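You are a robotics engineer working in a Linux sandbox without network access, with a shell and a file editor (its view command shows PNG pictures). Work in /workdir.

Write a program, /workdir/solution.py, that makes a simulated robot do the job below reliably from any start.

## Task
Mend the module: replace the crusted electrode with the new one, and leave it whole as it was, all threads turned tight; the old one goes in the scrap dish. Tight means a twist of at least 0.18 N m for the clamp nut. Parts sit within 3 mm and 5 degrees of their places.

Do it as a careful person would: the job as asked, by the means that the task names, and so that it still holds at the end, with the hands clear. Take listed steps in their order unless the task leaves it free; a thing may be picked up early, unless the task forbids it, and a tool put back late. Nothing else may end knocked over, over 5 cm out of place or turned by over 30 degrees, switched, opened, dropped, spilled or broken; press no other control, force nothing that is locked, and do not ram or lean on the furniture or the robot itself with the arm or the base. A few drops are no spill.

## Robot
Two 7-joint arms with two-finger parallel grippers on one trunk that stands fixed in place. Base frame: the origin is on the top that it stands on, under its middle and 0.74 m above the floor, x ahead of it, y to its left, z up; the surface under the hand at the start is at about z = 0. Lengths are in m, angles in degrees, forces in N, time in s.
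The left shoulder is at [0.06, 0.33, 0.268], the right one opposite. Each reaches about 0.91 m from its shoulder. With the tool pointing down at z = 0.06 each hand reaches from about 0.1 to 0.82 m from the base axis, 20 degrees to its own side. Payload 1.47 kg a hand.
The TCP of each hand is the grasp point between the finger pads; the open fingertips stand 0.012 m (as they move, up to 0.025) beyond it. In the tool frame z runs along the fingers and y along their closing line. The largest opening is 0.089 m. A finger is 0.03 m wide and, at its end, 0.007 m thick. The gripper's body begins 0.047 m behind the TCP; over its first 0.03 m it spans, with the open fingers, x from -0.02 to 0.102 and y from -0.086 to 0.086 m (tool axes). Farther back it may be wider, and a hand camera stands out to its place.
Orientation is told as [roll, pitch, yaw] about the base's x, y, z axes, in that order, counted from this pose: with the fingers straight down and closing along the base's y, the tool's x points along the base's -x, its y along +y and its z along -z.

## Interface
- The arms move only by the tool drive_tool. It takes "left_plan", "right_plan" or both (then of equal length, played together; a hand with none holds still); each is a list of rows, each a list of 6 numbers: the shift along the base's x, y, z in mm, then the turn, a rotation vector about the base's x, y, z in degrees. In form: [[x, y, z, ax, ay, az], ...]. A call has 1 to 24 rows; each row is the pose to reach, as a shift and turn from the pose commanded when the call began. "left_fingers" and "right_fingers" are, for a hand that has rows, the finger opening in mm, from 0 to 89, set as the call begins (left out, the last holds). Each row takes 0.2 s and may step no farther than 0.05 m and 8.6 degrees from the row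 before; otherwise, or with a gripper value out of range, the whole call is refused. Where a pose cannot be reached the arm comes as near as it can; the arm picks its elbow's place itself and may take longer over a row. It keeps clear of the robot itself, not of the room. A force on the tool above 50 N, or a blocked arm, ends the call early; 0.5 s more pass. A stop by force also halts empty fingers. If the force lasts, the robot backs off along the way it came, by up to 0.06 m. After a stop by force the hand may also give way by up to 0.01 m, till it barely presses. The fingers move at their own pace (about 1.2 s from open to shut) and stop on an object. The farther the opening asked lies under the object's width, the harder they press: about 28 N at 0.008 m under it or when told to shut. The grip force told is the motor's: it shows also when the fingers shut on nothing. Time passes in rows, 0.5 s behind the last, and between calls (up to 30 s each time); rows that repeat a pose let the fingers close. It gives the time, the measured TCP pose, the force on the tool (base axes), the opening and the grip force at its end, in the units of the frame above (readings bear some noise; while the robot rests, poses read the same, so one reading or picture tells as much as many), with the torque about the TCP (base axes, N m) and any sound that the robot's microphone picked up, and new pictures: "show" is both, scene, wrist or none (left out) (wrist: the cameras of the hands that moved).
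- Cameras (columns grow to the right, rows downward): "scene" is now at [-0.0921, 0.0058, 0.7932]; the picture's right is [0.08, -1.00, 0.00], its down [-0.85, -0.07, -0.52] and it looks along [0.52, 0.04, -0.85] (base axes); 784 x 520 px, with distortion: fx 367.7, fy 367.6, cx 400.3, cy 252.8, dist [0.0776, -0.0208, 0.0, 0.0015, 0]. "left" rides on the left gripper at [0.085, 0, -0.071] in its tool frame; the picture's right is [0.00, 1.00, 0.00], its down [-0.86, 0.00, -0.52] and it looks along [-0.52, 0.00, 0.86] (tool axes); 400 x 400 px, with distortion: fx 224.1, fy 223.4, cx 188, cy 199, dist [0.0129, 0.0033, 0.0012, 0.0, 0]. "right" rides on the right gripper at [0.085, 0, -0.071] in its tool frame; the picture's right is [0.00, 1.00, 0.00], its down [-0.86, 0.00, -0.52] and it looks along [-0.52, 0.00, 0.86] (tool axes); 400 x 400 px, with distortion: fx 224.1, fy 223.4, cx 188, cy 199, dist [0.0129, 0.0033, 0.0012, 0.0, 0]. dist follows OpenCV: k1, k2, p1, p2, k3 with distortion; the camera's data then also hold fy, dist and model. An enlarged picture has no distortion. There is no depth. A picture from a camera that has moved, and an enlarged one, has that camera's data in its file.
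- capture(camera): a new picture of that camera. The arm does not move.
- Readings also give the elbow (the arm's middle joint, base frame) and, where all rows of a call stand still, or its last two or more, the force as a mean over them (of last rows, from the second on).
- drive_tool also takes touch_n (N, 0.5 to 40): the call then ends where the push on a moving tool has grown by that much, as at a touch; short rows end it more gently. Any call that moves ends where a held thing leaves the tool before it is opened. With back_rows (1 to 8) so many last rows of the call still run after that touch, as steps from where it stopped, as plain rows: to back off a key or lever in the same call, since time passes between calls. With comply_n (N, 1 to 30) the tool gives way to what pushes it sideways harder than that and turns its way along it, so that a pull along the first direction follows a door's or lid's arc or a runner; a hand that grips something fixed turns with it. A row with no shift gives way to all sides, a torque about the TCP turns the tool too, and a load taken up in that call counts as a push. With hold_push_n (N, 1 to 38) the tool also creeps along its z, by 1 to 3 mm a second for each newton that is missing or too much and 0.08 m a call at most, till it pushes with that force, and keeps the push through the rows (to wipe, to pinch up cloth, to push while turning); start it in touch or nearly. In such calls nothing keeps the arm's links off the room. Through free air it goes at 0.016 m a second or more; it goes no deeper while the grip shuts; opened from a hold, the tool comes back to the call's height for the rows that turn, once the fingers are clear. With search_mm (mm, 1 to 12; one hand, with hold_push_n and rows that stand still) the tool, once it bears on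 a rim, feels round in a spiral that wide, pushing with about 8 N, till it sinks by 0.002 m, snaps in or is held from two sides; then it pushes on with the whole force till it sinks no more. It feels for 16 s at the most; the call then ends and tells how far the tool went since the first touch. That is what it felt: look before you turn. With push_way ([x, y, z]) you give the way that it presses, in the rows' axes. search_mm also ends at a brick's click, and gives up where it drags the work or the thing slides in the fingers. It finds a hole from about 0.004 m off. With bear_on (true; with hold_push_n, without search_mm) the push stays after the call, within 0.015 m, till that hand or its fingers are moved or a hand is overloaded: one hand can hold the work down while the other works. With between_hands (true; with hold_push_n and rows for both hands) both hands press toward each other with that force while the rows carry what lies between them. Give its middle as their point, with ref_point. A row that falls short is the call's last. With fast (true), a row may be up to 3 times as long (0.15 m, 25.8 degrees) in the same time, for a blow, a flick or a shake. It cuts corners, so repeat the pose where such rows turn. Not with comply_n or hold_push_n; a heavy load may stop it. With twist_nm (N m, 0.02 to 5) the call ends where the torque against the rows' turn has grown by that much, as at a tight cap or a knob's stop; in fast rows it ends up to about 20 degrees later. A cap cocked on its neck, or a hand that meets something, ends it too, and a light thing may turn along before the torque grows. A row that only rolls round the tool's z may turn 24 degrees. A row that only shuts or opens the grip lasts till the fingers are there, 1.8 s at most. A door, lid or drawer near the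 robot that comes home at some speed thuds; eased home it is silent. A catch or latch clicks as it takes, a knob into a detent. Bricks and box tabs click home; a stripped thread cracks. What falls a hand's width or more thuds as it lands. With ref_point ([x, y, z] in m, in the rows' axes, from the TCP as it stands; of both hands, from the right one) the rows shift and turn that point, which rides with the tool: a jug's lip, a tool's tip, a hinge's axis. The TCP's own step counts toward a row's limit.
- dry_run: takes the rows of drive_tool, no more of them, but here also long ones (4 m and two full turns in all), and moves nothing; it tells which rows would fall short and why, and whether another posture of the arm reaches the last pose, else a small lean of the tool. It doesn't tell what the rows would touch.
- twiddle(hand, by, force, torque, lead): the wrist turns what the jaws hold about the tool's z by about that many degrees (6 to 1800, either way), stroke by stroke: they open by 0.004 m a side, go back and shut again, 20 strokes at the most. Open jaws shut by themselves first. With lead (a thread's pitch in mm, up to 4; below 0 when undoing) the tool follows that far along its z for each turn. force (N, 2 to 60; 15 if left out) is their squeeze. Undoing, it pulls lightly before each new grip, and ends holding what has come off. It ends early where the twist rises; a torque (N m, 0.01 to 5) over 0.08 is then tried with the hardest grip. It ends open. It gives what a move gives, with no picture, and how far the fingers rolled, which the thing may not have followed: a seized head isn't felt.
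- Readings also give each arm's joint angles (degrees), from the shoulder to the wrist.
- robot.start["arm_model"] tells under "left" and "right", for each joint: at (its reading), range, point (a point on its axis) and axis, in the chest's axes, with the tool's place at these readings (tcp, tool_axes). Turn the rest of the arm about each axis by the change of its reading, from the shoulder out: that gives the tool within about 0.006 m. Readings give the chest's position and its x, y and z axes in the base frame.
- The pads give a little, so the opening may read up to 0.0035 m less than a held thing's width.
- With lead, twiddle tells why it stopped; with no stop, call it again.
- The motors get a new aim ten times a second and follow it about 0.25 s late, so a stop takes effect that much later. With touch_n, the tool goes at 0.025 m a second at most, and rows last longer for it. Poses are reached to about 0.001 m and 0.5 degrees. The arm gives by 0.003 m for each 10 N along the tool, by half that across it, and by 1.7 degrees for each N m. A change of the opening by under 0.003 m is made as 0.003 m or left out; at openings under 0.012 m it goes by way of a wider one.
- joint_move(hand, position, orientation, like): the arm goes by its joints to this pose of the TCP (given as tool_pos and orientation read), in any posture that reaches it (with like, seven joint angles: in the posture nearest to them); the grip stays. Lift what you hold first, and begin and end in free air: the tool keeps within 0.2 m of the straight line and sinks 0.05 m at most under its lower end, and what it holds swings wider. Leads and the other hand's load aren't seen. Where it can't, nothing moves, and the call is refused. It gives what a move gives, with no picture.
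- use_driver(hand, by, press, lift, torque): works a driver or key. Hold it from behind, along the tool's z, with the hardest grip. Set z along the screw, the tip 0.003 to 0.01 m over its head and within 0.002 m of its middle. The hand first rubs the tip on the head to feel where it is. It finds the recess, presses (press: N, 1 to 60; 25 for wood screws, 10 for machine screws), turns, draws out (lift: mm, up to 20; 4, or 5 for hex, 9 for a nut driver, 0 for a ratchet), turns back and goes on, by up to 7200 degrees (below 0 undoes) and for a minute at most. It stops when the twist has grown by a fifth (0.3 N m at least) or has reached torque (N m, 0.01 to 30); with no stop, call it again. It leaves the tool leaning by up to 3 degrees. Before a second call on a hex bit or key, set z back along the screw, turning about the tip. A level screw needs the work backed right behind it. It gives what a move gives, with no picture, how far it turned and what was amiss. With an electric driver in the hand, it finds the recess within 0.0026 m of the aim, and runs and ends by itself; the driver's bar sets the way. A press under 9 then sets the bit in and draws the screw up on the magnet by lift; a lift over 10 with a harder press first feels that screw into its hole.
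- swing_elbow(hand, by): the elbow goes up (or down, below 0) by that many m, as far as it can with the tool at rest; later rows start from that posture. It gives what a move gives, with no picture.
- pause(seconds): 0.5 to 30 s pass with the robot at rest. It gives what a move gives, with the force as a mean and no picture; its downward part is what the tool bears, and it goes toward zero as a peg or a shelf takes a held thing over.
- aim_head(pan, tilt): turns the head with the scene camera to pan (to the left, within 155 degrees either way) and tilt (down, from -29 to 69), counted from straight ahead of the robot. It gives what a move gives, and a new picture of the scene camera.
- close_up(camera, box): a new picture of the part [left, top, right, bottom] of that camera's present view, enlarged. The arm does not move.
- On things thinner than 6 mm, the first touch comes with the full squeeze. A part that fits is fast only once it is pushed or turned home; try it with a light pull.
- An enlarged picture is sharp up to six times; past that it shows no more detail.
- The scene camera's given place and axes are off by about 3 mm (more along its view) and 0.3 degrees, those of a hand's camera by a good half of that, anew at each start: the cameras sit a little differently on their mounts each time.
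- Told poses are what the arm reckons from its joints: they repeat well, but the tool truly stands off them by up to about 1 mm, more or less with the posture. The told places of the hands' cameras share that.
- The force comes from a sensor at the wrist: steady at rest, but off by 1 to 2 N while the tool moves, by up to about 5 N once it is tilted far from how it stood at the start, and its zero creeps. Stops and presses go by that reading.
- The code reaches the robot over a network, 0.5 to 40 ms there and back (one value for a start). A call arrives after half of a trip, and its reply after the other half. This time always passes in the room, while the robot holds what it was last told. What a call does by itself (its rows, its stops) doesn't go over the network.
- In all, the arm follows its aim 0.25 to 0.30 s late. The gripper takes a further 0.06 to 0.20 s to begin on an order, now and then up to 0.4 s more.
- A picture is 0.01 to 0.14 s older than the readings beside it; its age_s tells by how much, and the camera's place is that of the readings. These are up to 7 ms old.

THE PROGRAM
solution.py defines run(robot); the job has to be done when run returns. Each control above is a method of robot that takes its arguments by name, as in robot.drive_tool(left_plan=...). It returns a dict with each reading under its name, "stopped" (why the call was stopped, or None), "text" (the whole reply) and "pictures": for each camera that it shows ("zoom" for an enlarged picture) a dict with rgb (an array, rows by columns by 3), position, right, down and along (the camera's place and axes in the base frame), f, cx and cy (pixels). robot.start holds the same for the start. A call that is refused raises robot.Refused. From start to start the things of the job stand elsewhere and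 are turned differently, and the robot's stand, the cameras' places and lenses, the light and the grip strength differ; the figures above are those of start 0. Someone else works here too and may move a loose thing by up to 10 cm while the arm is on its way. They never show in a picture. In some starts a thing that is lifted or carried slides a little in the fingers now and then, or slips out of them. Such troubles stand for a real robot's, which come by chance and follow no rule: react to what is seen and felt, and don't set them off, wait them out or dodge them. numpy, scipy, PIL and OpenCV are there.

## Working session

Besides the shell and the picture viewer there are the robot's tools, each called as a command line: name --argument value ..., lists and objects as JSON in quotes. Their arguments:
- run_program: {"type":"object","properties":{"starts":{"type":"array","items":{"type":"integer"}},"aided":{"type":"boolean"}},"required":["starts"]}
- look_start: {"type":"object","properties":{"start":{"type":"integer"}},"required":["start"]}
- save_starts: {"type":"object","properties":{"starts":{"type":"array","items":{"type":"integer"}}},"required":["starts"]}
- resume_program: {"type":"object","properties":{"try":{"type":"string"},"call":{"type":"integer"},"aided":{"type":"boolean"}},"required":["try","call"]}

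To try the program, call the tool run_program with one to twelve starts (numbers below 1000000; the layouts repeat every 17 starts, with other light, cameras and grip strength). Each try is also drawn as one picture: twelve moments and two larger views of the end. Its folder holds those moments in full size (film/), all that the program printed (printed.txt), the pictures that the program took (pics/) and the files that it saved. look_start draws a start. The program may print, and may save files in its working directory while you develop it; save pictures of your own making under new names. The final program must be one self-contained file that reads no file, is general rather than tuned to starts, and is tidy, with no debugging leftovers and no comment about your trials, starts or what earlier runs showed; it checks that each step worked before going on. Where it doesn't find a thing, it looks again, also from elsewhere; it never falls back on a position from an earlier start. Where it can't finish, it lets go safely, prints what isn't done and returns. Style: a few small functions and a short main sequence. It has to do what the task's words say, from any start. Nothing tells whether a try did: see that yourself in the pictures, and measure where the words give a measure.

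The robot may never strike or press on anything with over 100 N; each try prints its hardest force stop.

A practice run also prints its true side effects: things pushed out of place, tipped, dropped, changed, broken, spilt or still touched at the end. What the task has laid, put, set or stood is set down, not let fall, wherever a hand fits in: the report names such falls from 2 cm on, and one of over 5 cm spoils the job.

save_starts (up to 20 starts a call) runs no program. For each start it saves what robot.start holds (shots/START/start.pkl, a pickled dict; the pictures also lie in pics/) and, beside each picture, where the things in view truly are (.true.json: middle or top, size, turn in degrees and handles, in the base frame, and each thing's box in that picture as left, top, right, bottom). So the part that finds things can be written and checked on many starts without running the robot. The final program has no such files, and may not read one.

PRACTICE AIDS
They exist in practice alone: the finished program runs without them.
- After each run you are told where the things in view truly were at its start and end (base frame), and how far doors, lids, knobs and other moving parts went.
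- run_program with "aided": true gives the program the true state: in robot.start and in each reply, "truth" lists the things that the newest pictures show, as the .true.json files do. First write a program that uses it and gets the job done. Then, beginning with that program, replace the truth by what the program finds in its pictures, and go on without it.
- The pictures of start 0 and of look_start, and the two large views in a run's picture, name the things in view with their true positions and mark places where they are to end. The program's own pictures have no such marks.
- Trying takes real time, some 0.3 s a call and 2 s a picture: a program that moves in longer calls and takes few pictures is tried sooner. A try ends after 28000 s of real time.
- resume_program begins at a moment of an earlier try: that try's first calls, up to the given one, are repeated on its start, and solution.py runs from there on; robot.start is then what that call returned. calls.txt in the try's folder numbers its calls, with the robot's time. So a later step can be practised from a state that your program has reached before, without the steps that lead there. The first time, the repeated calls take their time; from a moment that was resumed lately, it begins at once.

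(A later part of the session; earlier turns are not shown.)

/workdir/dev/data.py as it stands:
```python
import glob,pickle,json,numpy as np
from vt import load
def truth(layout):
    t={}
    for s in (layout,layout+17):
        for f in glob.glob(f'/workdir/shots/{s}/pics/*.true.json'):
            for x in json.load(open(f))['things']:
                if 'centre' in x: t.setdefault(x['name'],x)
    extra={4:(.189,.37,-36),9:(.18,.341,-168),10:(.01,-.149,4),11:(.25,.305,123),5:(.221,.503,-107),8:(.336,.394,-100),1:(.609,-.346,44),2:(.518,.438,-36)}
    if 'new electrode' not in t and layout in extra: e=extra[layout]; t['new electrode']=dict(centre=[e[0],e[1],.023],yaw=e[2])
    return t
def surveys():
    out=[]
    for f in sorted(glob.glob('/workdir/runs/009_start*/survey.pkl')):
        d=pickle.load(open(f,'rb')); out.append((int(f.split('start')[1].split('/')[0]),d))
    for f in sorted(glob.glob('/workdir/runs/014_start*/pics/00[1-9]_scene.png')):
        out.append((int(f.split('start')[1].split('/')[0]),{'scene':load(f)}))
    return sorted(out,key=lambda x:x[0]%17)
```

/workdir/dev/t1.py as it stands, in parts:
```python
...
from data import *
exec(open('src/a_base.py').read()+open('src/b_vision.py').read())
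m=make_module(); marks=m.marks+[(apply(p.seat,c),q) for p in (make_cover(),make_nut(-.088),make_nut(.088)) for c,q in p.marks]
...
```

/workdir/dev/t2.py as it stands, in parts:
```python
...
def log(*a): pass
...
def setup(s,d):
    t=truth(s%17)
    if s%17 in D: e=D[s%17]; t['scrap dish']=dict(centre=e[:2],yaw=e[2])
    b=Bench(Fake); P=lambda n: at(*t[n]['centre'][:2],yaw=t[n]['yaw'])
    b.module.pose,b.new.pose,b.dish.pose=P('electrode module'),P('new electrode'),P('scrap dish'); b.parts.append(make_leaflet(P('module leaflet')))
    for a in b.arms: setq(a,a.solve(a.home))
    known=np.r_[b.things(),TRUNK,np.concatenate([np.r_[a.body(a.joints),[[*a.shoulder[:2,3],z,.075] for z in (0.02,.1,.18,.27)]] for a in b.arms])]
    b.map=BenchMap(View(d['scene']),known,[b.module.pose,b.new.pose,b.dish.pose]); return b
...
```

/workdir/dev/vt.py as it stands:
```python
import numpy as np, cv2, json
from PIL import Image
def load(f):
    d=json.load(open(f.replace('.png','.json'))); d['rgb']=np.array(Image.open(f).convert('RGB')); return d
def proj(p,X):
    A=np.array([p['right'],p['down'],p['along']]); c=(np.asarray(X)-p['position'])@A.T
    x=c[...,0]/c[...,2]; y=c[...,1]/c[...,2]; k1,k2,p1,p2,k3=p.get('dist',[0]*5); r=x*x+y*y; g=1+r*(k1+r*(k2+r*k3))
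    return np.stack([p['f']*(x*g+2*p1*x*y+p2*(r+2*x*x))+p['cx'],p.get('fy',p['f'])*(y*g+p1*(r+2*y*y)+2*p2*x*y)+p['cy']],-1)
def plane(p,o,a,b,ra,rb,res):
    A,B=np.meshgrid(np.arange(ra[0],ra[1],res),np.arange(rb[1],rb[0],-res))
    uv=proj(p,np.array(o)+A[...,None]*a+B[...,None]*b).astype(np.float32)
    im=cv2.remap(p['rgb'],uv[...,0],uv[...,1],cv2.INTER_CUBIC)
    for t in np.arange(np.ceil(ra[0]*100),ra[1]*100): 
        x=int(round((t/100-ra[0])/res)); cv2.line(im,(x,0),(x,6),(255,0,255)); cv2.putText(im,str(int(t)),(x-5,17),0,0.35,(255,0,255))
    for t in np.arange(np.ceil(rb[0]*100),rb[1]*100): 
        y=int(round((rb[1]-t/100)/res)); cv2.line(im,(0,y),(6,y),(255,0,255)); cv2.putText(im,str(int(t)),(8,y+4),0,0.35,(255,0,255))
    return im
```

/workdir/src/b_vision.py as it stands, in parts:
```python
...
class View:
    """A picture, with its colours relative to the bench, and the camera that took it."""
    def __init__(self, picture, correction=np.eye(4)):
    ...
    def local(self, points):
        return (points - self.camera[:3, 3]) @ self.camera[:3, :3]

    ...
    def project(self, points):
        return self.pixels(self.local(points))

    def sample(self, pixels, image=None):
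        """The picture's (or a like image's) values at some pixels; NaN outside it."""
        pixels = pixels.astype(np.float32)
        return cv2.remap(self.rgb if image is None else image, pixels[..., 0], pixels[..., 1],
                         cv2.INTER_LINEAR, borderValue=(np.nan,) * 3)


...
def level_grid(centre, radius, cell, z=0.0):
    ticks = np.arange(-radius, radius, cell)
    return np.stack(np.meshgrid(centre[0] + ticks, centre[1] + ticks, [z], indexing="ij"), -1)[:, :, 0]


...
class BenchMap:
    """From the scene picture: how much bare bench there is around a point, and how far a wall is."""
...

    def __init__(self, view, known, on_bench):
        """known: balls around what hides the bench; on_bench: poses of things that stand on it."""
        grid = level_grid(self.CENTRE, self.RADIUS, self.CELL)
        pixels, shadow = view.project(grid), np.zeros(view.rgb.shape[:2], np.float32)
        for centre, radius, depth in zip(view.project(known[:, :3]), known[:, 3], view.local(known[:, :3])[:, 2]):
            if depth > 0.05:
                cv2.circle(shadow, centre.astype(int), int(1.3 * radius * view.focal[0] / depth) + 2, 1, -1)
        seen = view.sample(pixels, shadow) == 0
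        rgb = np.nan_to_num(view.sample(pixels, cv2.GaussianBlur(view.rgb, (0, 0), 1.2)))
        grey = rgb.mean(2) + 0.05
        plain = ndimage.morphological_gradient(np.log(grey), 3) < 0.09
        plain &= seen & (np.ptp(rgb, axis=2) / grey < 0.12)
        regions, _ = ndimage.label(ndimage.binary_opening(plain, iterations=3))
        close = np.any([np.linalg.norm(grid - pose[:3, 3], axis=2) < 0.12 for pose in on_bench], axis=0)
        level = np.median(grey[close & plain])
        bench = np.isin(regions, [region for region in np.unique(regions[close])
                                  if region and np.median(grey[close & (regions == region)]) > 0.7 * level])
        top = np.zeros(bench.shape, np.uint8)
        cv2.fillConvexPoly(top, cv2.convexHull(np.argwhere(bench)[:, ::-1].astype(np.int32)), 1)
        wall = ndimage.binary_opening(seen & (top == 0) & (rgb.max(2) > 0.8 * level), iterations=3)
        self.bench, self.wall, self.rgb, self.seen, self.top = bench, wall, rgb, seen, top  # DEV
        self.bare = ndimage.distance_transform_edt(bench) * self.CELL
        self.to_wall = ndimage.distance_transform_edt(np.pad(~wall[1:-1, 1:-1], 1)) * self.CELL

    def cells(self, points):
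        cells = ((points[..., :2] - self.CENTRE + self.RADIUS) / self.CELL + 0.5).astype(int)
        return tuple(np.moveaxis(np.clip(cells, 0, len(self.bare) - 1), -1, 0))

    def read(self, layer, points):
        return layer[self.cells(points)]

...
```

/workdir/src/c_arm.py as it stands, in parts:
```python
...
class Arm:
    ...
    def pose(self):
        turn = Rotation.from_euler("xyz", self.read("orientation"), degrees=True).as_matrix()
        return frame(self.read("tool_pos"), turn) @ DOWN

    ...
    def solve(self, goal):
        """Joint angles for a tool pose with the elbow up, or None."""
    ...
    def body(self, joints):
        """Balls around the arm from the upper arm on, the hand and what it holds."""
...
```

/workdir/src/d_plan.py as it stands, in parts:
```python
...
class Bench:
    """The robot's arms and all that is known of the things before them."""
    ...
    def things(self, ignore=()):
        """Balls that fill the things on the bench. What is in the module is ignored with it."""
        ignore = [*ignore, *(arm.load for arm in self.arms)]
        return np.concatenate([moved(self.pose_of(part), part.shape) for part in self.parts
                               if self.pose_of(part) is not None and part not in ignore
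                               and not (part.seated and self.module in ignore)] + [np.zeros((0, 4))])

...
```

View /workdir/start0/pics/000_scene.png

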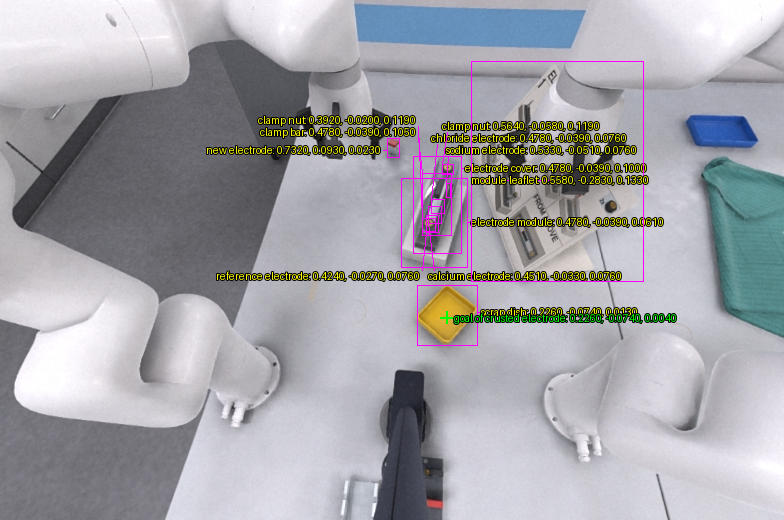

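```bash
cd /workdir; python3 - <<'E'
import sys; sys.path.insert(0,'dev')
from data import *
from PIL import Image, ImageDraw
S={}
for s,d in surveys(): S[s%17]=d['scene']['rgb']
W=Image.new('RGB',(392*5,260*4))
for k in sorted(S):
    im=Image.fromarray(S[k]).resize((392,260)); ImageDraw.Draw(im).text((3,3),str(k),fill=(255,0,255)); W.paste(im,((k%5)*392,(k//5)*260))
W.save('/tmp/m.png')
E
cat dev/lib.py; cat dev/e8.py
```

```text
import numpy as np, pickle
from scipy.spatial.transform import Rotation as Rot
R0=np.diag([-1.,1.,-1.])
def rot(yaw,pitch=0,roll=0): return Rot.from_euler('xyz',[roll,pitch,yaw],degrees=True).as_matrix()@R0
class Dev:
    def __init__(s,robot):
        s.r=robot; s.last=dict(robot.start); s.n=0; s.truth=robot.start.get('truth'); s.cmd={h:s.pose(h) for h in ('left','right')}
    def call(s,name,quiet=True,**kw):
        r=getattr(s.r,name)(**kw)
        s.last.update({k:v for k,v in r.items() if k.startswith(('left','right','time'))})
        if 'truth' in r: s.truth=r['truth']
        if name in ('twiddle','joint_move'): s.cmd[kw['hand']]=s.pose(kw['hand'])
        if not quiet or (r.get('stopped') and 'as much as was asked' not in r['stopped']):
            skip=('left_','right_','chest','head pan','time','left joints','right joints','stopped')
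            print('>>',name,{k:v for k,v in kw.items() if 'plan' not in k},' | '.join(l for l in r['text'].split('\n') if not l.startswith(skip)), '| stopped:',r.get('stopped'))
        return r
    def pose(s,h):
        return np.array(s.last[h+'_tool_pos']), Rot.from_euler('xyz',s.last[h+'_orientation'],degrees=True).as_matrix()@R0
    def brief(s,h,tag=''):
        L=s.last
        print(tag,'t',L['time'],h,L[h+'_tool_pos'],L[h+'_orientation'],'F',L[h+'_contact_force'],'T',L[h+'_wrist_torque'],'gap',L[h+'_finger_gap'],L[h+'_grasp_force'],'q7',L[h+'_joint angles'][6])
    def move(s,h,p,R=None,step=0.04,astep=8,fingers=None,quiet=True,**kw):
        for _ in range(10):
            p0,Ra=s.cmd[h]
            Rb=Ra if R is None else R
            d=np.array(p)-p0; w=Rot.from_matrix(Rb@Ra.T).as_rotvec(degrees=True)
            n=max(1,int(np.ceil(max(np.linalg.norm(d)/step,np.linalg.norm(w)/astep))))
            rows=[list(np.r_[d*1000,w]*(i+1)/n) for i in range(min(n,24))]
            a={h+'_plan':rows}
            if fingers is not None: a[h+'_fingers']=fingers
            r=s.call('drive_tool',quiet=quiet,**a,**kw)
            k=min(n,24)/n; s.cmd[h]=(p0+d*k,Rot.from_rotvec(w*k,degrees=True).as_matrix()@Ra)
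            if r['stopped'] or 'hold_push_n' in kw or 'comply_n' in kw: s.cmd[h]=s.pose(h)
            if n<=24 or r['stopped']: return r
    def rel(s,h,d,**kw): return s.move(h,s.cmd[h][0]+d,**kw)
    def grip(s,h,mm,quiet=True): return s.call('drive_tool',quiet=quiet,**{h+'_plan':[[0]*6],h+'_fingers':mm})
    def thing(s,name):
        t=s.truth['things'] if isinstance(s.truth,dict) else s.truth
        return [x for x in t if x['name']==name]
    def zoom(s,cam,box): return s.call('close_up',camera=cam,box=box)['pictures']['zoom']
    def cap(s,cam): return s.call('capture',camera=cam)['pictures'][cam]
    def show(s,*names):
        for n in names:
            for t in s.thing(n): print('   ',n,t['centre'],t['yaw'],t['tilt'])
    def spin(s,h,deg,dz=0,fingers=None,per=24,**kw):
        n=int(np.ceil(abs(deg)/per))
        rows=[[0,0,dz*1000*(i+1)/n,0,0,deg*(i+1)/n] for i in range(n)]
        a={h+'_plan':rows}
        if fingers is not None: a[h+'_fingers']=fingers
        r=s.call('drive_tool',**a,**kw)
        p,R=s.cmd[h]; s.cmd[h]=(p+[0,0,dz],Rot.from_euler('z',deg,degrees=True).as_matrix()@R)
        if r['stopped'] or 'hold_push_n' in kw or 'comply_n' in kw: s.cmd[h]=s.pose(h)
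        return r
    def go(s,h,p,R=None,tol=0.0004,n=4,**kw):
        R=s.pose(h)[1] if R is None else R
        for i in range(n):
            s.cmd[h]=s.pose(h); s.move(h,p,R,**kw)
            e=np.linalg.norm(s.pose(h)[0]-p); a=np.degrees(Rot.from_matrix(s.pose(h)[1]@R.T).magnitude())
            if e<tol and a<0.2: break
        print('   go',i+1,round(e*1000,2),round(a,2))
def solve(K,h,p,R):
    sg=-1 if h=='left' else 1; sh=K.fk([0]*7)[0][0]; a=np.degrees(np.arctan2(p[1]-sh[1],p[0]-sh[0]))
    yaw=np.degrees(np.arctan2(-R[0,1],R[1,1])); q=np.array([sg*a,10,0,100,0,70,-sg*((yaw-a)%360-180)])
    for _ in range(15): q,e=K.step(q,np.array(p),R,np.array([1,1,0,1,1,1,1.]))
    return q,e
def run(robot):
    np.set_printoptions(precision=1,suppress=True,linewidth=150)
    D=Dev(robot); Ks={h:Kin(robot.start['arm_model'][h]) for h in ('left','right')}
    def jm(h,p,R):
        q,e=solve(Ks[h],h,p,R); t=D.last['time']
        try: r=D.call('joint_move',hand=h,position=list(p),orientation=list(Rot.from_matrix(R@R0.T).as_euler('xyz',degrees=True)),like=list(q))
        except robot.Refused as x: print('refused',p,q,x); return
        P,Q=D.pose(h); print(h,p,'dt %.1f'%(D.last['time']-t),'err',(P-p)*1000,(Rot.from_matrix(Q@R.T).as_rotvec(degrees=True)*10),'dq',np.array(D.last[h+'_joint angles'])-q,'q',q.round(0),'e %.4f'%e)
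    for h in ('left','right'): D.move(h,[*D.pose(h)[0][:2],0.43])
    jm('left',[0.36,0.33,0.45],rot(-90)); jm('right',[0.36,-0.33,0.45],rot(90))
    jm('left',[0.48,0.1,0.25],rot(170)); jm('left',[0.48,0.1,0.25],rot(-20)); jm('left',[0.48,0.1,0.25],rot(0)); jm('left',[0.483,0.1,0.25],rot(0)); jm('left',[0.483,0.101,0.249],rot(0));jm('left',[0.3,0.33,0.2],rot(180))
    def dry(h,p,R,tag):
        P,Q=D.pose(h); r=robot.dry_run(**{h+'_plan':[list(np.r_[(np.array(p)-P)*1000,Rot.from_matrix(R@Q.T).as_rotvec(degrees=True)])]})
        print(tag,r['text'].replace('\n',' ')[:150])
    for r in (0.2,0.18,0.16,0.135): dry('left',[0.06+r,0.33,0.05],rot(180),f'r{r}')
    for t in (20,35): dry('left',[0.06+0.12,0.33,0.05],Rot.from_euler('y',t,degrees=True).as_matrix()@rot(180),f'tilt{t}')
    jm('left',[0.3,0.33,0.2],rot(10))
    for r in (0.24,0.22,0.2,0.18): dry('left',[0.06+r,0.33,0.14],rot(10),f'in r{r}')
    jm('right',[0.25,0,0.2],rot(0))
    for r in (0.19,0.17,0.15,0.13): dry('right',[r,0,0.14],rot(0),f'trunk cam {r}')
    jm('right',[0.25,0,0.2],rot(90))
    for r in (0.15,0.13,0.11,0.09): dry('right',[r,0,0.14],rot(90),f'trunk side {r}')
    jm('left',[0.36,0.33,0.45],rot(-90)); jm('right',[0.25,0.3,0.2],rot(180))
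    for r in (0.14,0.12,0.1): dry('right',[0.06+r,0.34,0.05],rot(180),f'base {r}')
    jm('right',[0.25,0.3,0.2],rot(-90))
    for r in (0.18,0.16,0.14,0.12): dry('right',[0.06+r,0.34,0.05],rot(-90),f'base side {r}')
```

View /tmp/m.png

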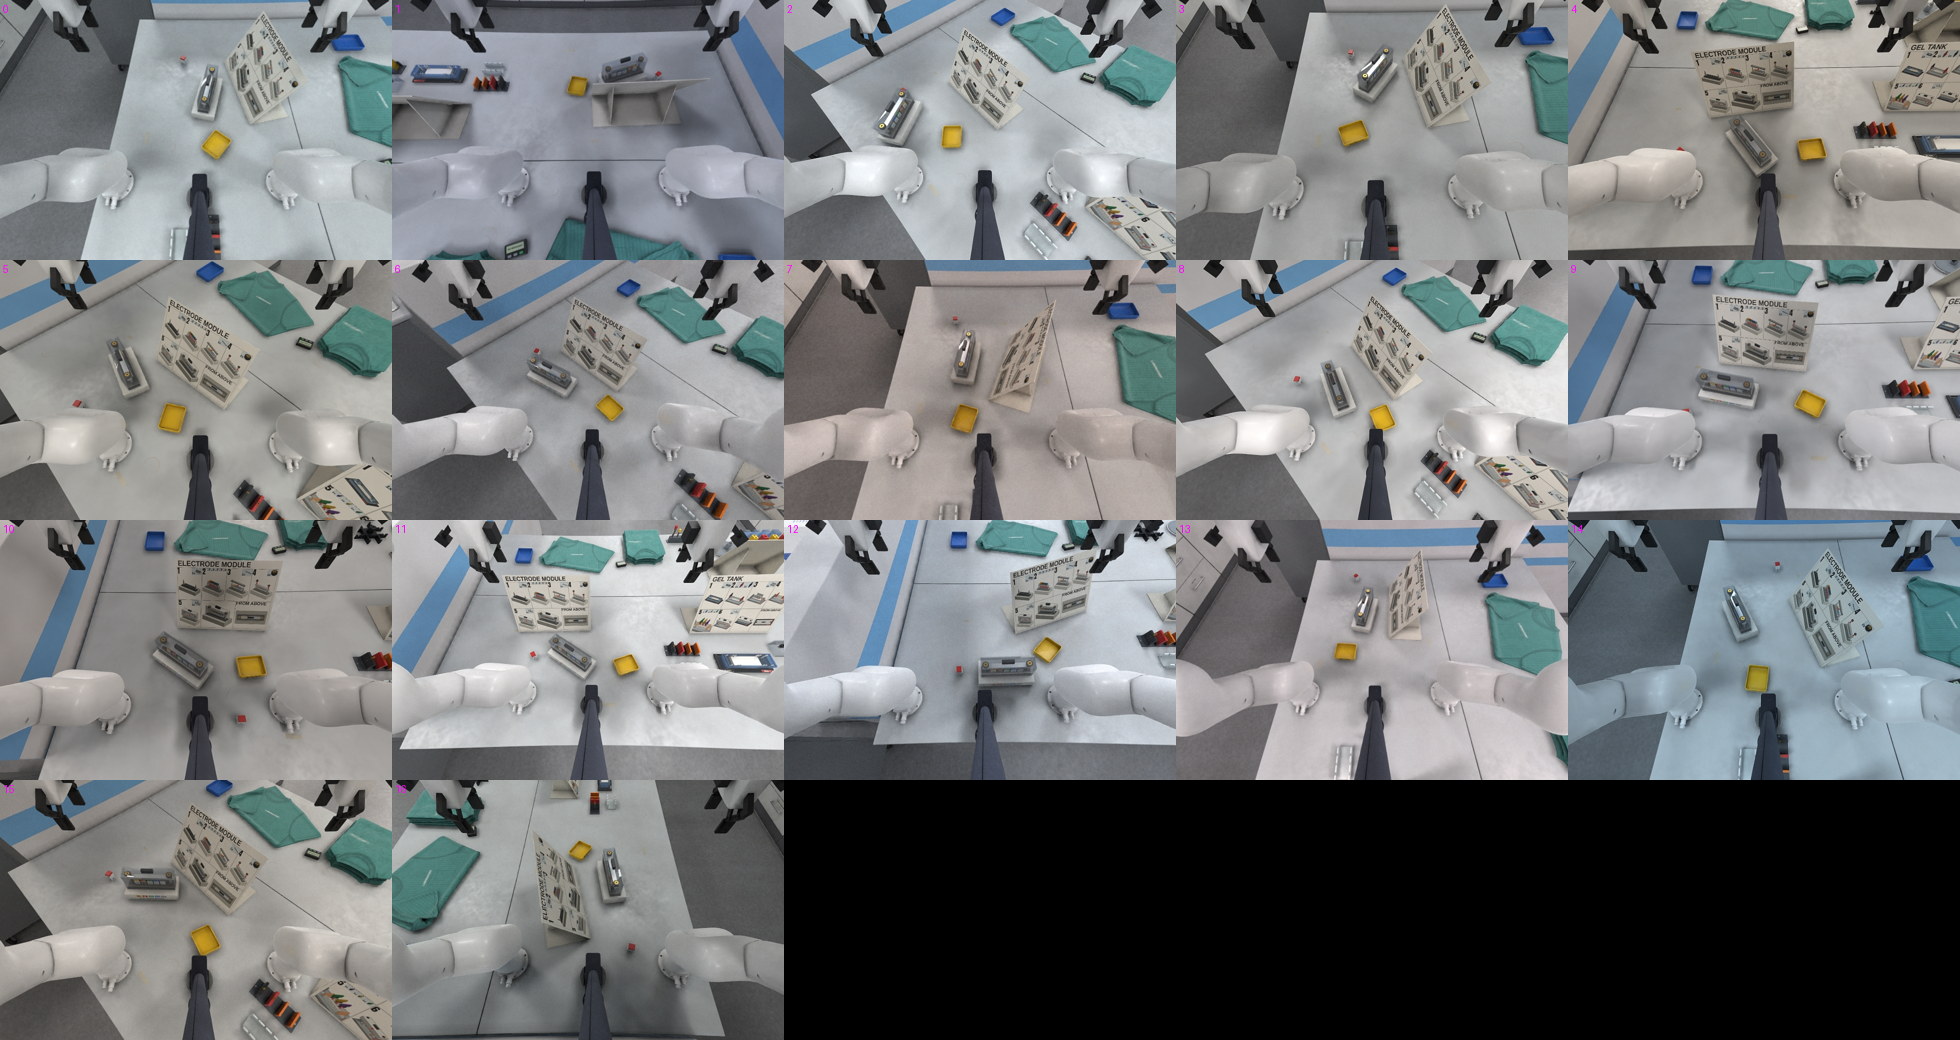

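```bash
cd /workdir; cat > dev/t3.py <<'E'
import sys; sys.path.insert(0,'dev')
from t2 import *
ims=[]
done=set()
for s,d in surveys():
    if s%17 in done: continue
    done.add(s%17)
    v=View(d['scene']); grid=level_grid(BenchMap.CENTRE,.9,.005); px=v.project(grid)
    rgb=np.nan_to_num(v.sample(px,cv2.GaussianBlur(v.rgb,(0,0),1.2))); grey=rgb.mean(2)+.05
    g=ndimage.morphological_gradient(np.log(grey),3); c=np.ptp(rgb,axis=2)/grey
    t=truth(s%17); m=np.linalg.norm(grid[...,:2]-t['electrode module']['centre'][:2],axis=2)<.2
    print(s%17,np.percentile(g[m],[10,30,50]).round(3),np.percentile(c[m],[10,30,50]).round(3),np.percentile(grey[m],[10,30,50,80]).round(2),v.rgb.dtype)
    im=np.clip(rgb*170,0,255).astype(np.uint8); im[g>.06]=(255,0,0); im[(g<=.06)&(c>.12)]=(0,0,255)
    im=np.ascontiguousarray(im[::-1,::-1][40:320,20:340]); cv2.putText(im,f'{s%17}',(5,20),0,.6,(0,255,255),2); ims.append(im)
ims=ims+[0*ims[0]]*(18-len(ims))
cv2.imwrite('/tmp/m.png',np.vstack([np.hstack(ims[i:i+6]) for i in range(0,18,6)])[...,::-1])
E
python3 dev/t3.py
```

```text
0 [0.013 0.029 0.072] [0.003 0.007 0.013] [0.67 0.91 1.   1.06] float32
1 [0.015 0.063 0.117] [0.009 0.034 0.073] [0.46 0.62 0.74 0.88] float32
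2 [0.016 0.037 0.076] [0.009 0.018 0.022] [0.57 0.79 0.93 1.09] float32
3 [0.018 0.049 0.111] [0.003 0.006 0.009] [0.61 0.84 0.98 1.12] float32
4 [0.016 0.03  0.072] [0.007 0.012 0.016] [0.53 0.72 0.83 0.94] float32
5 [0.012 0.03  0.068] [0.005 0.01  0.015] [0.62 0.8  0.87 0.97] float32
6 [0.015 0.033 0.084] [0.011 0.018 0.023] [0.63 0.81 0.89 1.  ] float32
7 [0.016 0.029 0.069] [0.004 0.008 0.012] [0.62 0.82 0.92 1.03] float32
8 [0.013 0.026 0.063] [0.003 0.007 0.017] [0.63 0.84 0.93 1.01] float32
9 [0.015 0.039 0.086] [0.007 0.016 0.021] [0.59 0.78 0.88 0.98] float32
10 [0.014 0.03  0.082] [0.003 0.007 0.012] [0.55 0.7  0.82 0.91] float32
11 [0.011 0.024 0.069] [0.007 0.012 0.022] [0.59 0.78 0.91 0.98] float32
12 [0.019 0.05  0.096] [0.011 0.017 0.021] [0.47 0.63 0.76 1.  ] float32
13 [0.016 0.035 0.076] [0.004 0.008 0.011] [0.64 0.84 0.93 1.03] float32
14 [0.009 0.017 0.043] [0.009 0.016 0.02 ] [0.65 0.92 0.99 1.07] float32
15 [0.016 0.036 0.093] [0.007 0.013 0.018] [0.53 0.76 0.87 1.  ] float32
16 [0.015 0.035 0.079] [0.006 0.012 0.019] [0.66 0.93 1.05 1.13] float32
```

View /tmp/m.png

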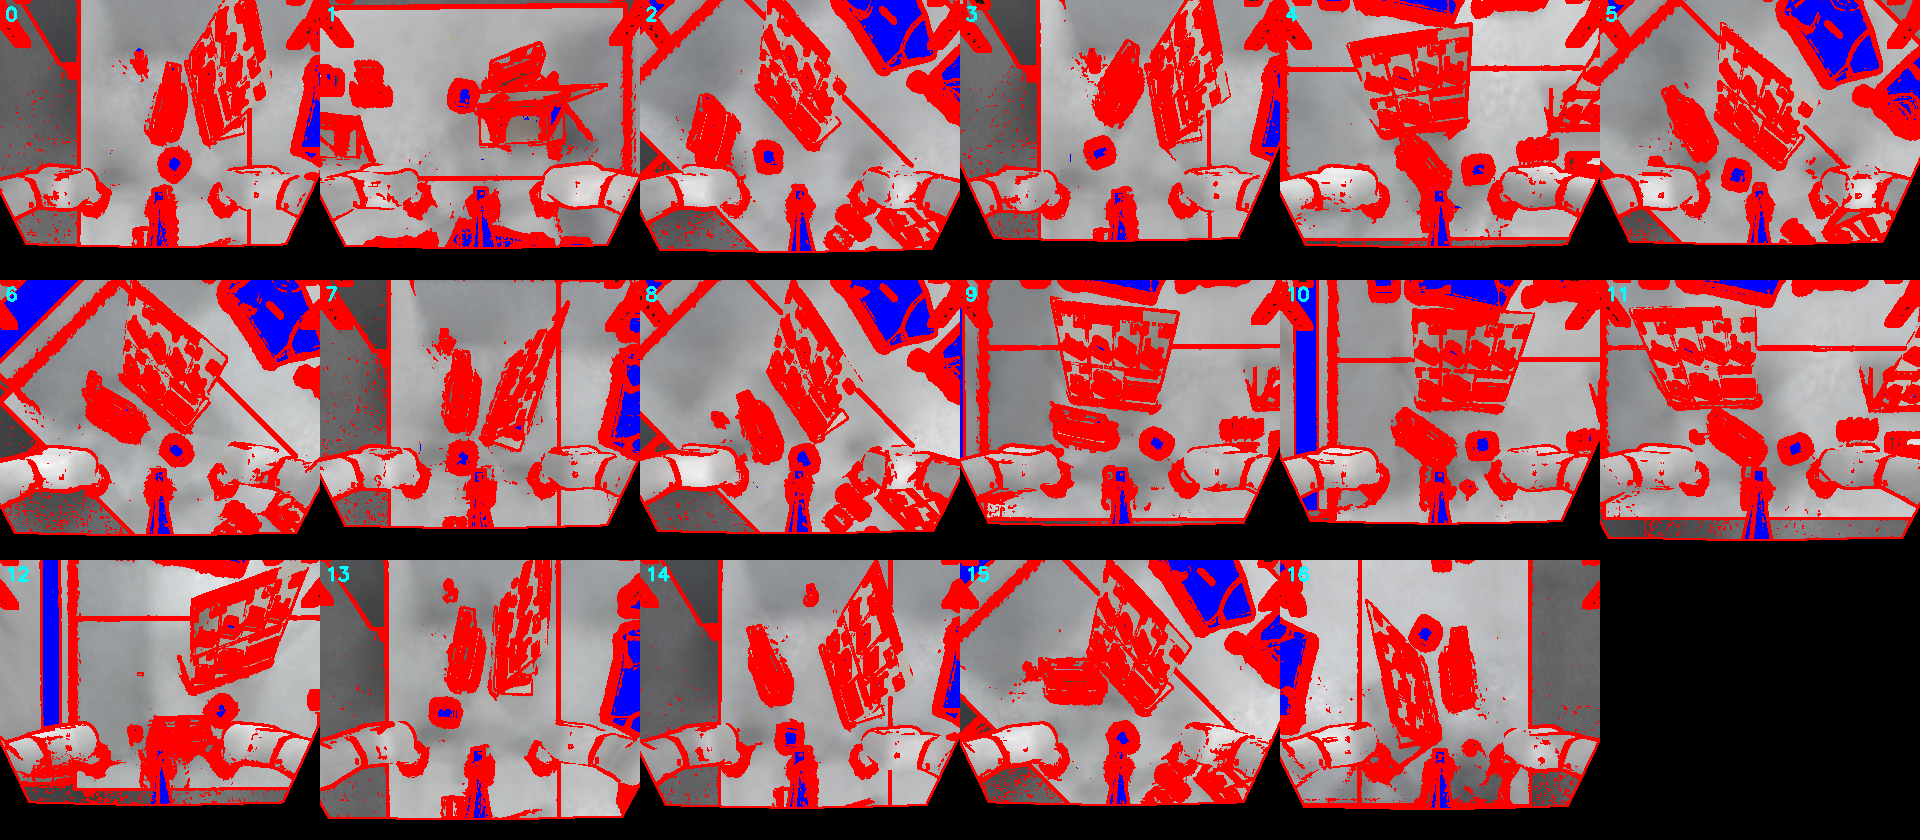

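```bash
cd /workdir; python3 - <<'E'
s=open('src/b_vision.py').read()
a=s.index('    def __init__(self, view, known, on_bench):'); b=s.index('    def cells(self, points):')
s=s[:a]+'''    def __init__(self, view, known, on_bench):
        """known: balls around what hides the bench; on_bench: poses of things that stand on it."""
        grid = level_grid(self.CENTRE, self.RADIUS, self.CELL)
        pixels, shadow = view.project(grid), np.zeros(view.rgb.shape[:2], np.float32)
        for centre, radius, depth in zip(view.project(known[:, :3]), known[:, 3], view.local(known[:, :3])[:, 2]):
            if depth > 0.15:
                cv2.circle(shadow, centre.astype(int), int(1.3 * radius * view.focal[0] / depth) + 2, 1, -1)
        seen = view.sample(pixels, shadow) == 0
        rgb = np.nan_to_num(view.sample(pixels, cv2.GaussianBlur(view.rgb, (0, 0), 1.2)))
        grey = rgb.mean(2) + 0.05
        plain = seen & (ndimage.morphological_gradient(np.log(grey), 3) < 0.09) & (np.ptp(rgb, axis=2) < 0.12 * grey)
        close = np.any([np.linalg.norm(grid - pose[:3, 3], axis=2) < 0.15 for pose in on_bench], axis=0)
        level = np.median(grey[close & plain])
        regions, count = ndimage.label(ndimage.binary_opening(plain, iterations=6))
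        light = np.r_[False, ndimage.median(grey, regions, np.arange(count) + 1) > 0.72 * level][regions]
        across_seams, _ = ndimage.label(ndimage.binary_dilation(light, iterations=3))
        bench = light & np.isin(across_seams, across_seams[close & light])
        top = np.zeros(bench.shape, np.uint8)
        cv2.fillConvexPoly(top, cv2.convexHull(np.argwhere(bench)[:, ::-1].astype(np.int32)), 1)
        wall = ndimage.binary_opening(seen & (top == 0) & (rgb.max(2) > 0.8 * level), iterations=3)
        self.bench, self.wall, self.rgb, self.seen, self.top = bench, wall, rgb, seen, top  # DEV
        self.bare = ndimage.distance_transform_edt(bench) * self.CELL
        self.to_wall = ndimage.distance_transform_edt(np.pad(~wall[1:-1, 1:-1], 1)) * self.CELL

'''+s[b:]
open('src/b_vision.py','w').write(s)
s=open('dev/t2.py').read()
s=s.replace("b.things(),TRUNK,","b.things(),TRUNK[:8],")
open('dev/t2.py','w').write(s)
E
time python3 dev/t2.py
```

```text
16 left  merit 0.047 -0.014 strokes [320, 320] new -0.022 dish [0.03, -1.0] lean left 0.020 50 lean right 0.027 35 1.0s
15 left  merit 0.051 -1.000 strokes [320, 320] new 0.030 dish [0.03, np.float64(0.003)] 1.1s
14 left  merit 0.047 -0.996 strokes [320, 320] new -1.000 dish [0.03, 0.03] lean left -1.000 0 lean right 0.030 50 1.5s
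13 left  merit 0.047 0.047 strokes [320, 320] new -1.000 dish [np.float64(0.028), 0.03] lean left 0.030 35 lean right -1.000 0 1.4s
12 left  merit 0.044 0.032 strokes [320, 150] new 0.016 dish [0.03, np.float64(0.009)] 0.9s
11 left  merit 0.047 0.047 strokes [320, 320] new -1.000 dish [0.03, -1.0] lean left 0.030 35 lean right 0.030 0 1.2s
10 left  merit 0.047 0.043 strokes [320, 320] new -0.054 dish [0.03, -1.0] lean left 0.030 50 lean right 0.020 50 1.0s
 9 left  merit 0.045 0.027 strokes [320, 320] new -1.000 dish [0.03, np.float64(0.008)] lean left 0.005 35 lean right 0.008 20 1.1s
 8 left  merit 0.041 0.040 strokes [320, 320] new 0.029 dish [0.03, np.float64(0.005)] 1.0s
 7 left  merit 0.051 0.047 strokes [320, 320] new 0.030 dish [np.float64(0.023), 0.03] 0.8s
 6 left  merit 0.051 -0.007 strokes [320, 320] new 0.026 dish [0.03, np.float64(-0.025)] 0.9s
 5 left  merit 0.051 -0.996 strokes [320, 320] new 0.011 dish [np.float64(0.013), 0.03] 1.1s
 4 left  merit 0.042 0.039 strokes [320, 200] new -1.000 dish [0.03, -1.0] lean left 0.030 35 lean right 0.030 35 1.3s
 3 right merit 0.030 0.047 strokes [320, 320] new -1.000 dish [0.03, 0.03] lean left 0.030 20 lean right 0.007 35 1.4s
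 2 left  merit 0.038 -0.996 strokes [320, 320] new 0.001 dish [np.float64(0.021), 0.03] lean left 0.024 50 lean right -1.000 0 1.7s
 1 right merit -0.996 0.051 strokes [320, 320] new 0.023 dish [0.03, 0.03] 1.2s
 0 left  merit 0.051 0.047 strokes [320, 320] new 0.025 dish [0.03, 0.03] 1.0s
real	0m20.164s
user	0m20.237s
sys	0m0.140s
```

View /tmp/m.png

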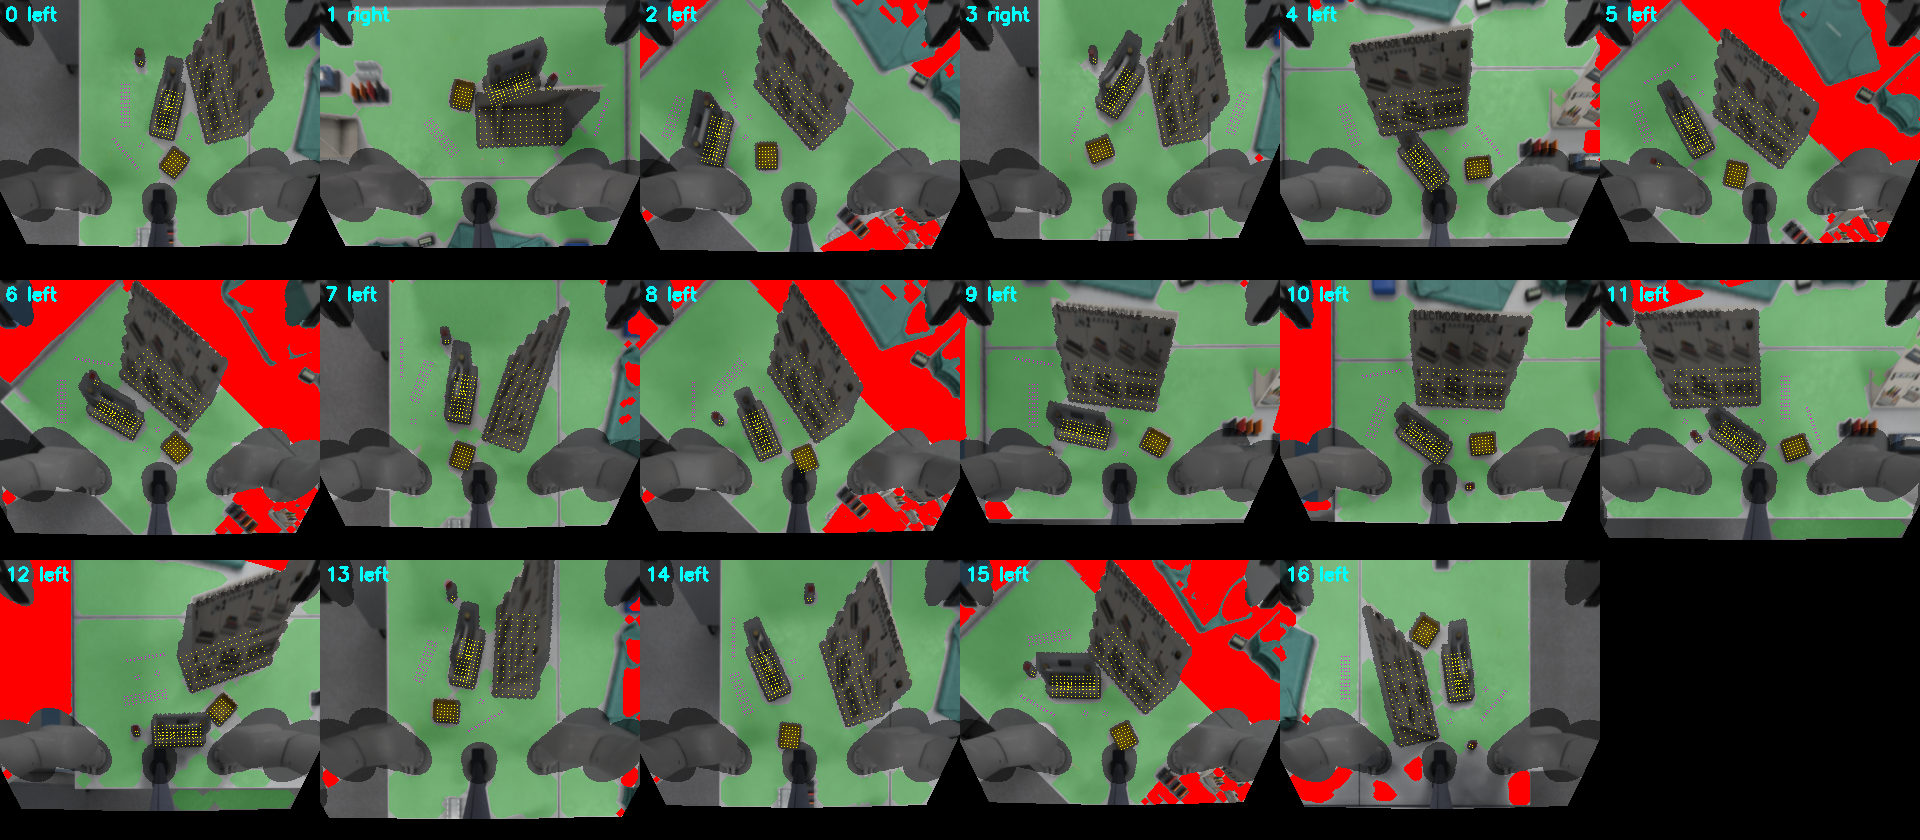

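```bash
cd /workdir; cat > dev/t4.py <<'E'
import sys; sys.path.insert(0,'dev')
from t2 import *
np.set_printoptions(precision=1,suppress=True,linewidth=150)
b=Bench(Fake); a=b.arms[0]
print(a.limits)
a.slack0=a.slack; a.slack=lambda j: 10
for z in (0.051,0.14,0.25,0.45):
  for r in (.17,.18,.19,.2,.22,.25,.3,.35,.5,.68,.7,.72):
    q=a.solve(at(.06+r,.33,z,180)@DOWN); print(z,r,q, None if q is None else (round(a.slack0(q),1), (a.body(q)[:10,0]-a.body(q)[:10,3]).min().round(3)-.06))
E
python3 dev/t4.py
```

```text
[[-175.  175.]
 [-116.  118.]
 [-175.  175.]
 [  -3.  181.]
 [-175.  175.]
 [ -95.  178.]
 [-175.  175.]]
0.051 0.17 [ -0.1 -52.9   0.  188.2  -0.   44.7  -0.1] (np.float64(-7.2), np.float64(-0.299))
0.051 0.18 [ -0.1 -47.    0.  186.2  -0.   40.8  -0.1] (np.float64(-5.2), np.float64(-0.279))
0.051 0.19 [ -0.1 -42.    0.  184.2  -0.   37.8  -0.1] (np.float64(-3.2), np.float64(-0.261))
0.051 0.2 [ -0.1 -37.7   0.  182.3  -0.   35.4  -0. ] (np.float64(-1.3), np.float64(-0.244))
0.051 0.22 [ -0.1 -30.4   0.  178.4  -0.   32.   -0. ] (np.float64(2.6), np.float64(-0.213))
0.051 0.25 [ -0.1 -21.8   0.  172.7  -0.   29.   -0. ] (np.float64(8.3), np.float64(-0.174))
0.051 0.3 [ -0.  -10.7   0.  163.2  -0.   27.5  -0. ] (np.float64(17.8), np.float64(-0.12))
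0.051 0.35 [ -0.   -1.8   0.  153.5  -0.   28.3  -0. ] (np.float64(27.5), np.float64(-0.074))
0.051 0.5 [ -0.   21.    0.  121.5  -0.   37.4  -0. ] (np.float64(59.5), np.float64(-0.009000000000000001))
0.051 0.68 [-0.  53.8  0.  65.6  0.  60.6 -0. ] (np.float64(33.6), np.float64(0.05600000000000001))
0.051 0.7 [-0.  60.   0.  54.4  0.  65.6 -0. ] (np.float64(22.4), np.float64(0.065))
0.051 0.72 [-0.  70.1  0.  36.   0.  73.9 -0. ] (np.float64(4.0), np.float64(0.07600000000000001))
0.14 0.17 [ -0.1 -69.3   0.  177.6  -0.   71.7  -0.1] (np.float64(3.4), np.float64(-0.339))
0.14 0.18 [ -0.1 -64.9   0.  176.3  -0.   68.6  -0.1] (np.float64(4.7), np.float64(-0.33))
0.14 0.19 [ -0.1 -60.8   0.  175.   -0.   65.7  -0.1] (np.float64(6.0), np.float64(-0.321))
0.14 0.2 [ -0.1 -56.8   0.  173.7  -0.   63.2  -0. ] (np.float64(7.3), np.float64(-0.31))
0.14 0.22 [ -0.1 -49.6   0.  170.8  -0.   58.8  -0. ] (np.float64(10.2), np.float64(-0.28800000000000003))
0.14 0.25 [ -0.1 -40.    0.  166.2  -0.   53.9  -0. ] (np.float64(14.8), np.float64(-0.253))
0.14 0.3 [ -0.  -26.8   0.  157.8  -0.   49.   -0. ] (np.float64(23.2), np.float64(-0.197))
0.14 0.35 [ -0.  -15.7   0.  148.8  -0.   46.9  -0. ] (np.float64(32.2), np.float64(-0.14400000000000002))
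0.14 0.5 [ -0.   11.6   0.  117.9  -0.   50.6  -0. ] (np.float64(63.1), np.float64(-0.033))
0.14 0.68 [-0.  48.6  0.  59.9  0.  71.4 -0. ] (np.float64(27.9), np.float64(0.048))
0.14 0.7 [-0.  56.2  0.  46.6  0.  77.2 -0. ] (np.float64(14.6), np.float64(0.06))
0.14 0.72 None None
0.25 0.17 [ -0.1 -67.4   0.  159.   -0.   88.4  -0.1] (np.float64(22.0), np.float64(-0.336))
0.25 0.18 [ -0.1 -64.7   0.  158.3  -0.   86.5  -0.1] (np.float64(22.7), np.float64(-0.33))
0.25 0.19 [ -0.1 -62.    0.  157.4  -0.   84.6  -0.1] (np.float64(23.6), np.float64(-0.324))
0.25 0.2 [ -0.1 -59.4   0.  156.5  -0.   82.9  -0. ] (np.float64(24.5), np.float64(-0.317))
0.25 0.22 [ -0.1 -54.2   0.  154.5  -0.   79.6  -0. ] (np.float64(26.5), np.float64(-0.303))
0.25 0.25 [ -0.1 -46.6   0.  151.1  -0.   75.5  -0. ] (np.float64(29.9), np.float64(-0.278))
0.25 0.3 [ -0.  -34.9   0.  144.5  -0.   70.5  -0. ] (np.float64(36.5), np.float64(-0.23299999999999998))
0.25 0.35 [ -0.  -24.1   0.  136.7  -0.   67.4  -0. ] (np.float64(44.3), np.float64(-0.185))
0.25 0.5 [ -0.    5.    0.  107.4  -0.   67.6  -0. ] (np.float64(73.6), np.float64(-0.049))
0.25 0.68 [-0.  53.1  0.  34.1  0.  92.9 -0. ] (np.float64(2.1), np.float64(0.05500000000000001))
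0.25 0.7 None None
0.25 0.72 None None
0.45 0.17 [ -0.1 -50.6   0.  118.2  -0.  112.4  -0.1] (np.float64(62.8), np.float64(-0.29100000000000004))
0.45 0.18 [ -0.1 -49.    0.  117.6  -0.  111.4  -0.1] (np.float64(63.4), np.float64(-0.28600000000000003))
0.45 0.19 [ -0.1 -47.4   0.  117.1  -0.  110.4  -0.1] (np.float64(63.9), np.float64(-0.281))
0.45 0.2 [ -0.1 -45.8   0.  116.4  -0.  109.4  -0. ] (np.float64(64.6), np.float64(-0.275))
0.45 0.22 [ -0.1 -42.5   0.  114.9  -0.  107.6  -0. ] (np.float64(66.1), np.float64(-0.263))
0.45 0.25 [ -0.1 -37.4   0.  112.3  -0.  105.1  -0. ] (np.float64(68.7), np.float64(-0.243))
0.45 0.3 [ -0.  -28.8   0.  106.8  -0.  101.9  -0. ] (np.float64(74.2), np.float64(-0.206))
0.45 0.35 [ -0.  -19.8   0.   99.9  -0.   99.9  -0. ] (np.float64(67.9), np.float64(-0.16399999999999998))
0.45 0.5 [ -0.   10.9   0.   66.4   0.  102.7  -0. ] (np.float64(34.4), np.float64(-0.034))
0.45 0.68 None None
0.45 0.7 None None
0.45 0.72 None None
```

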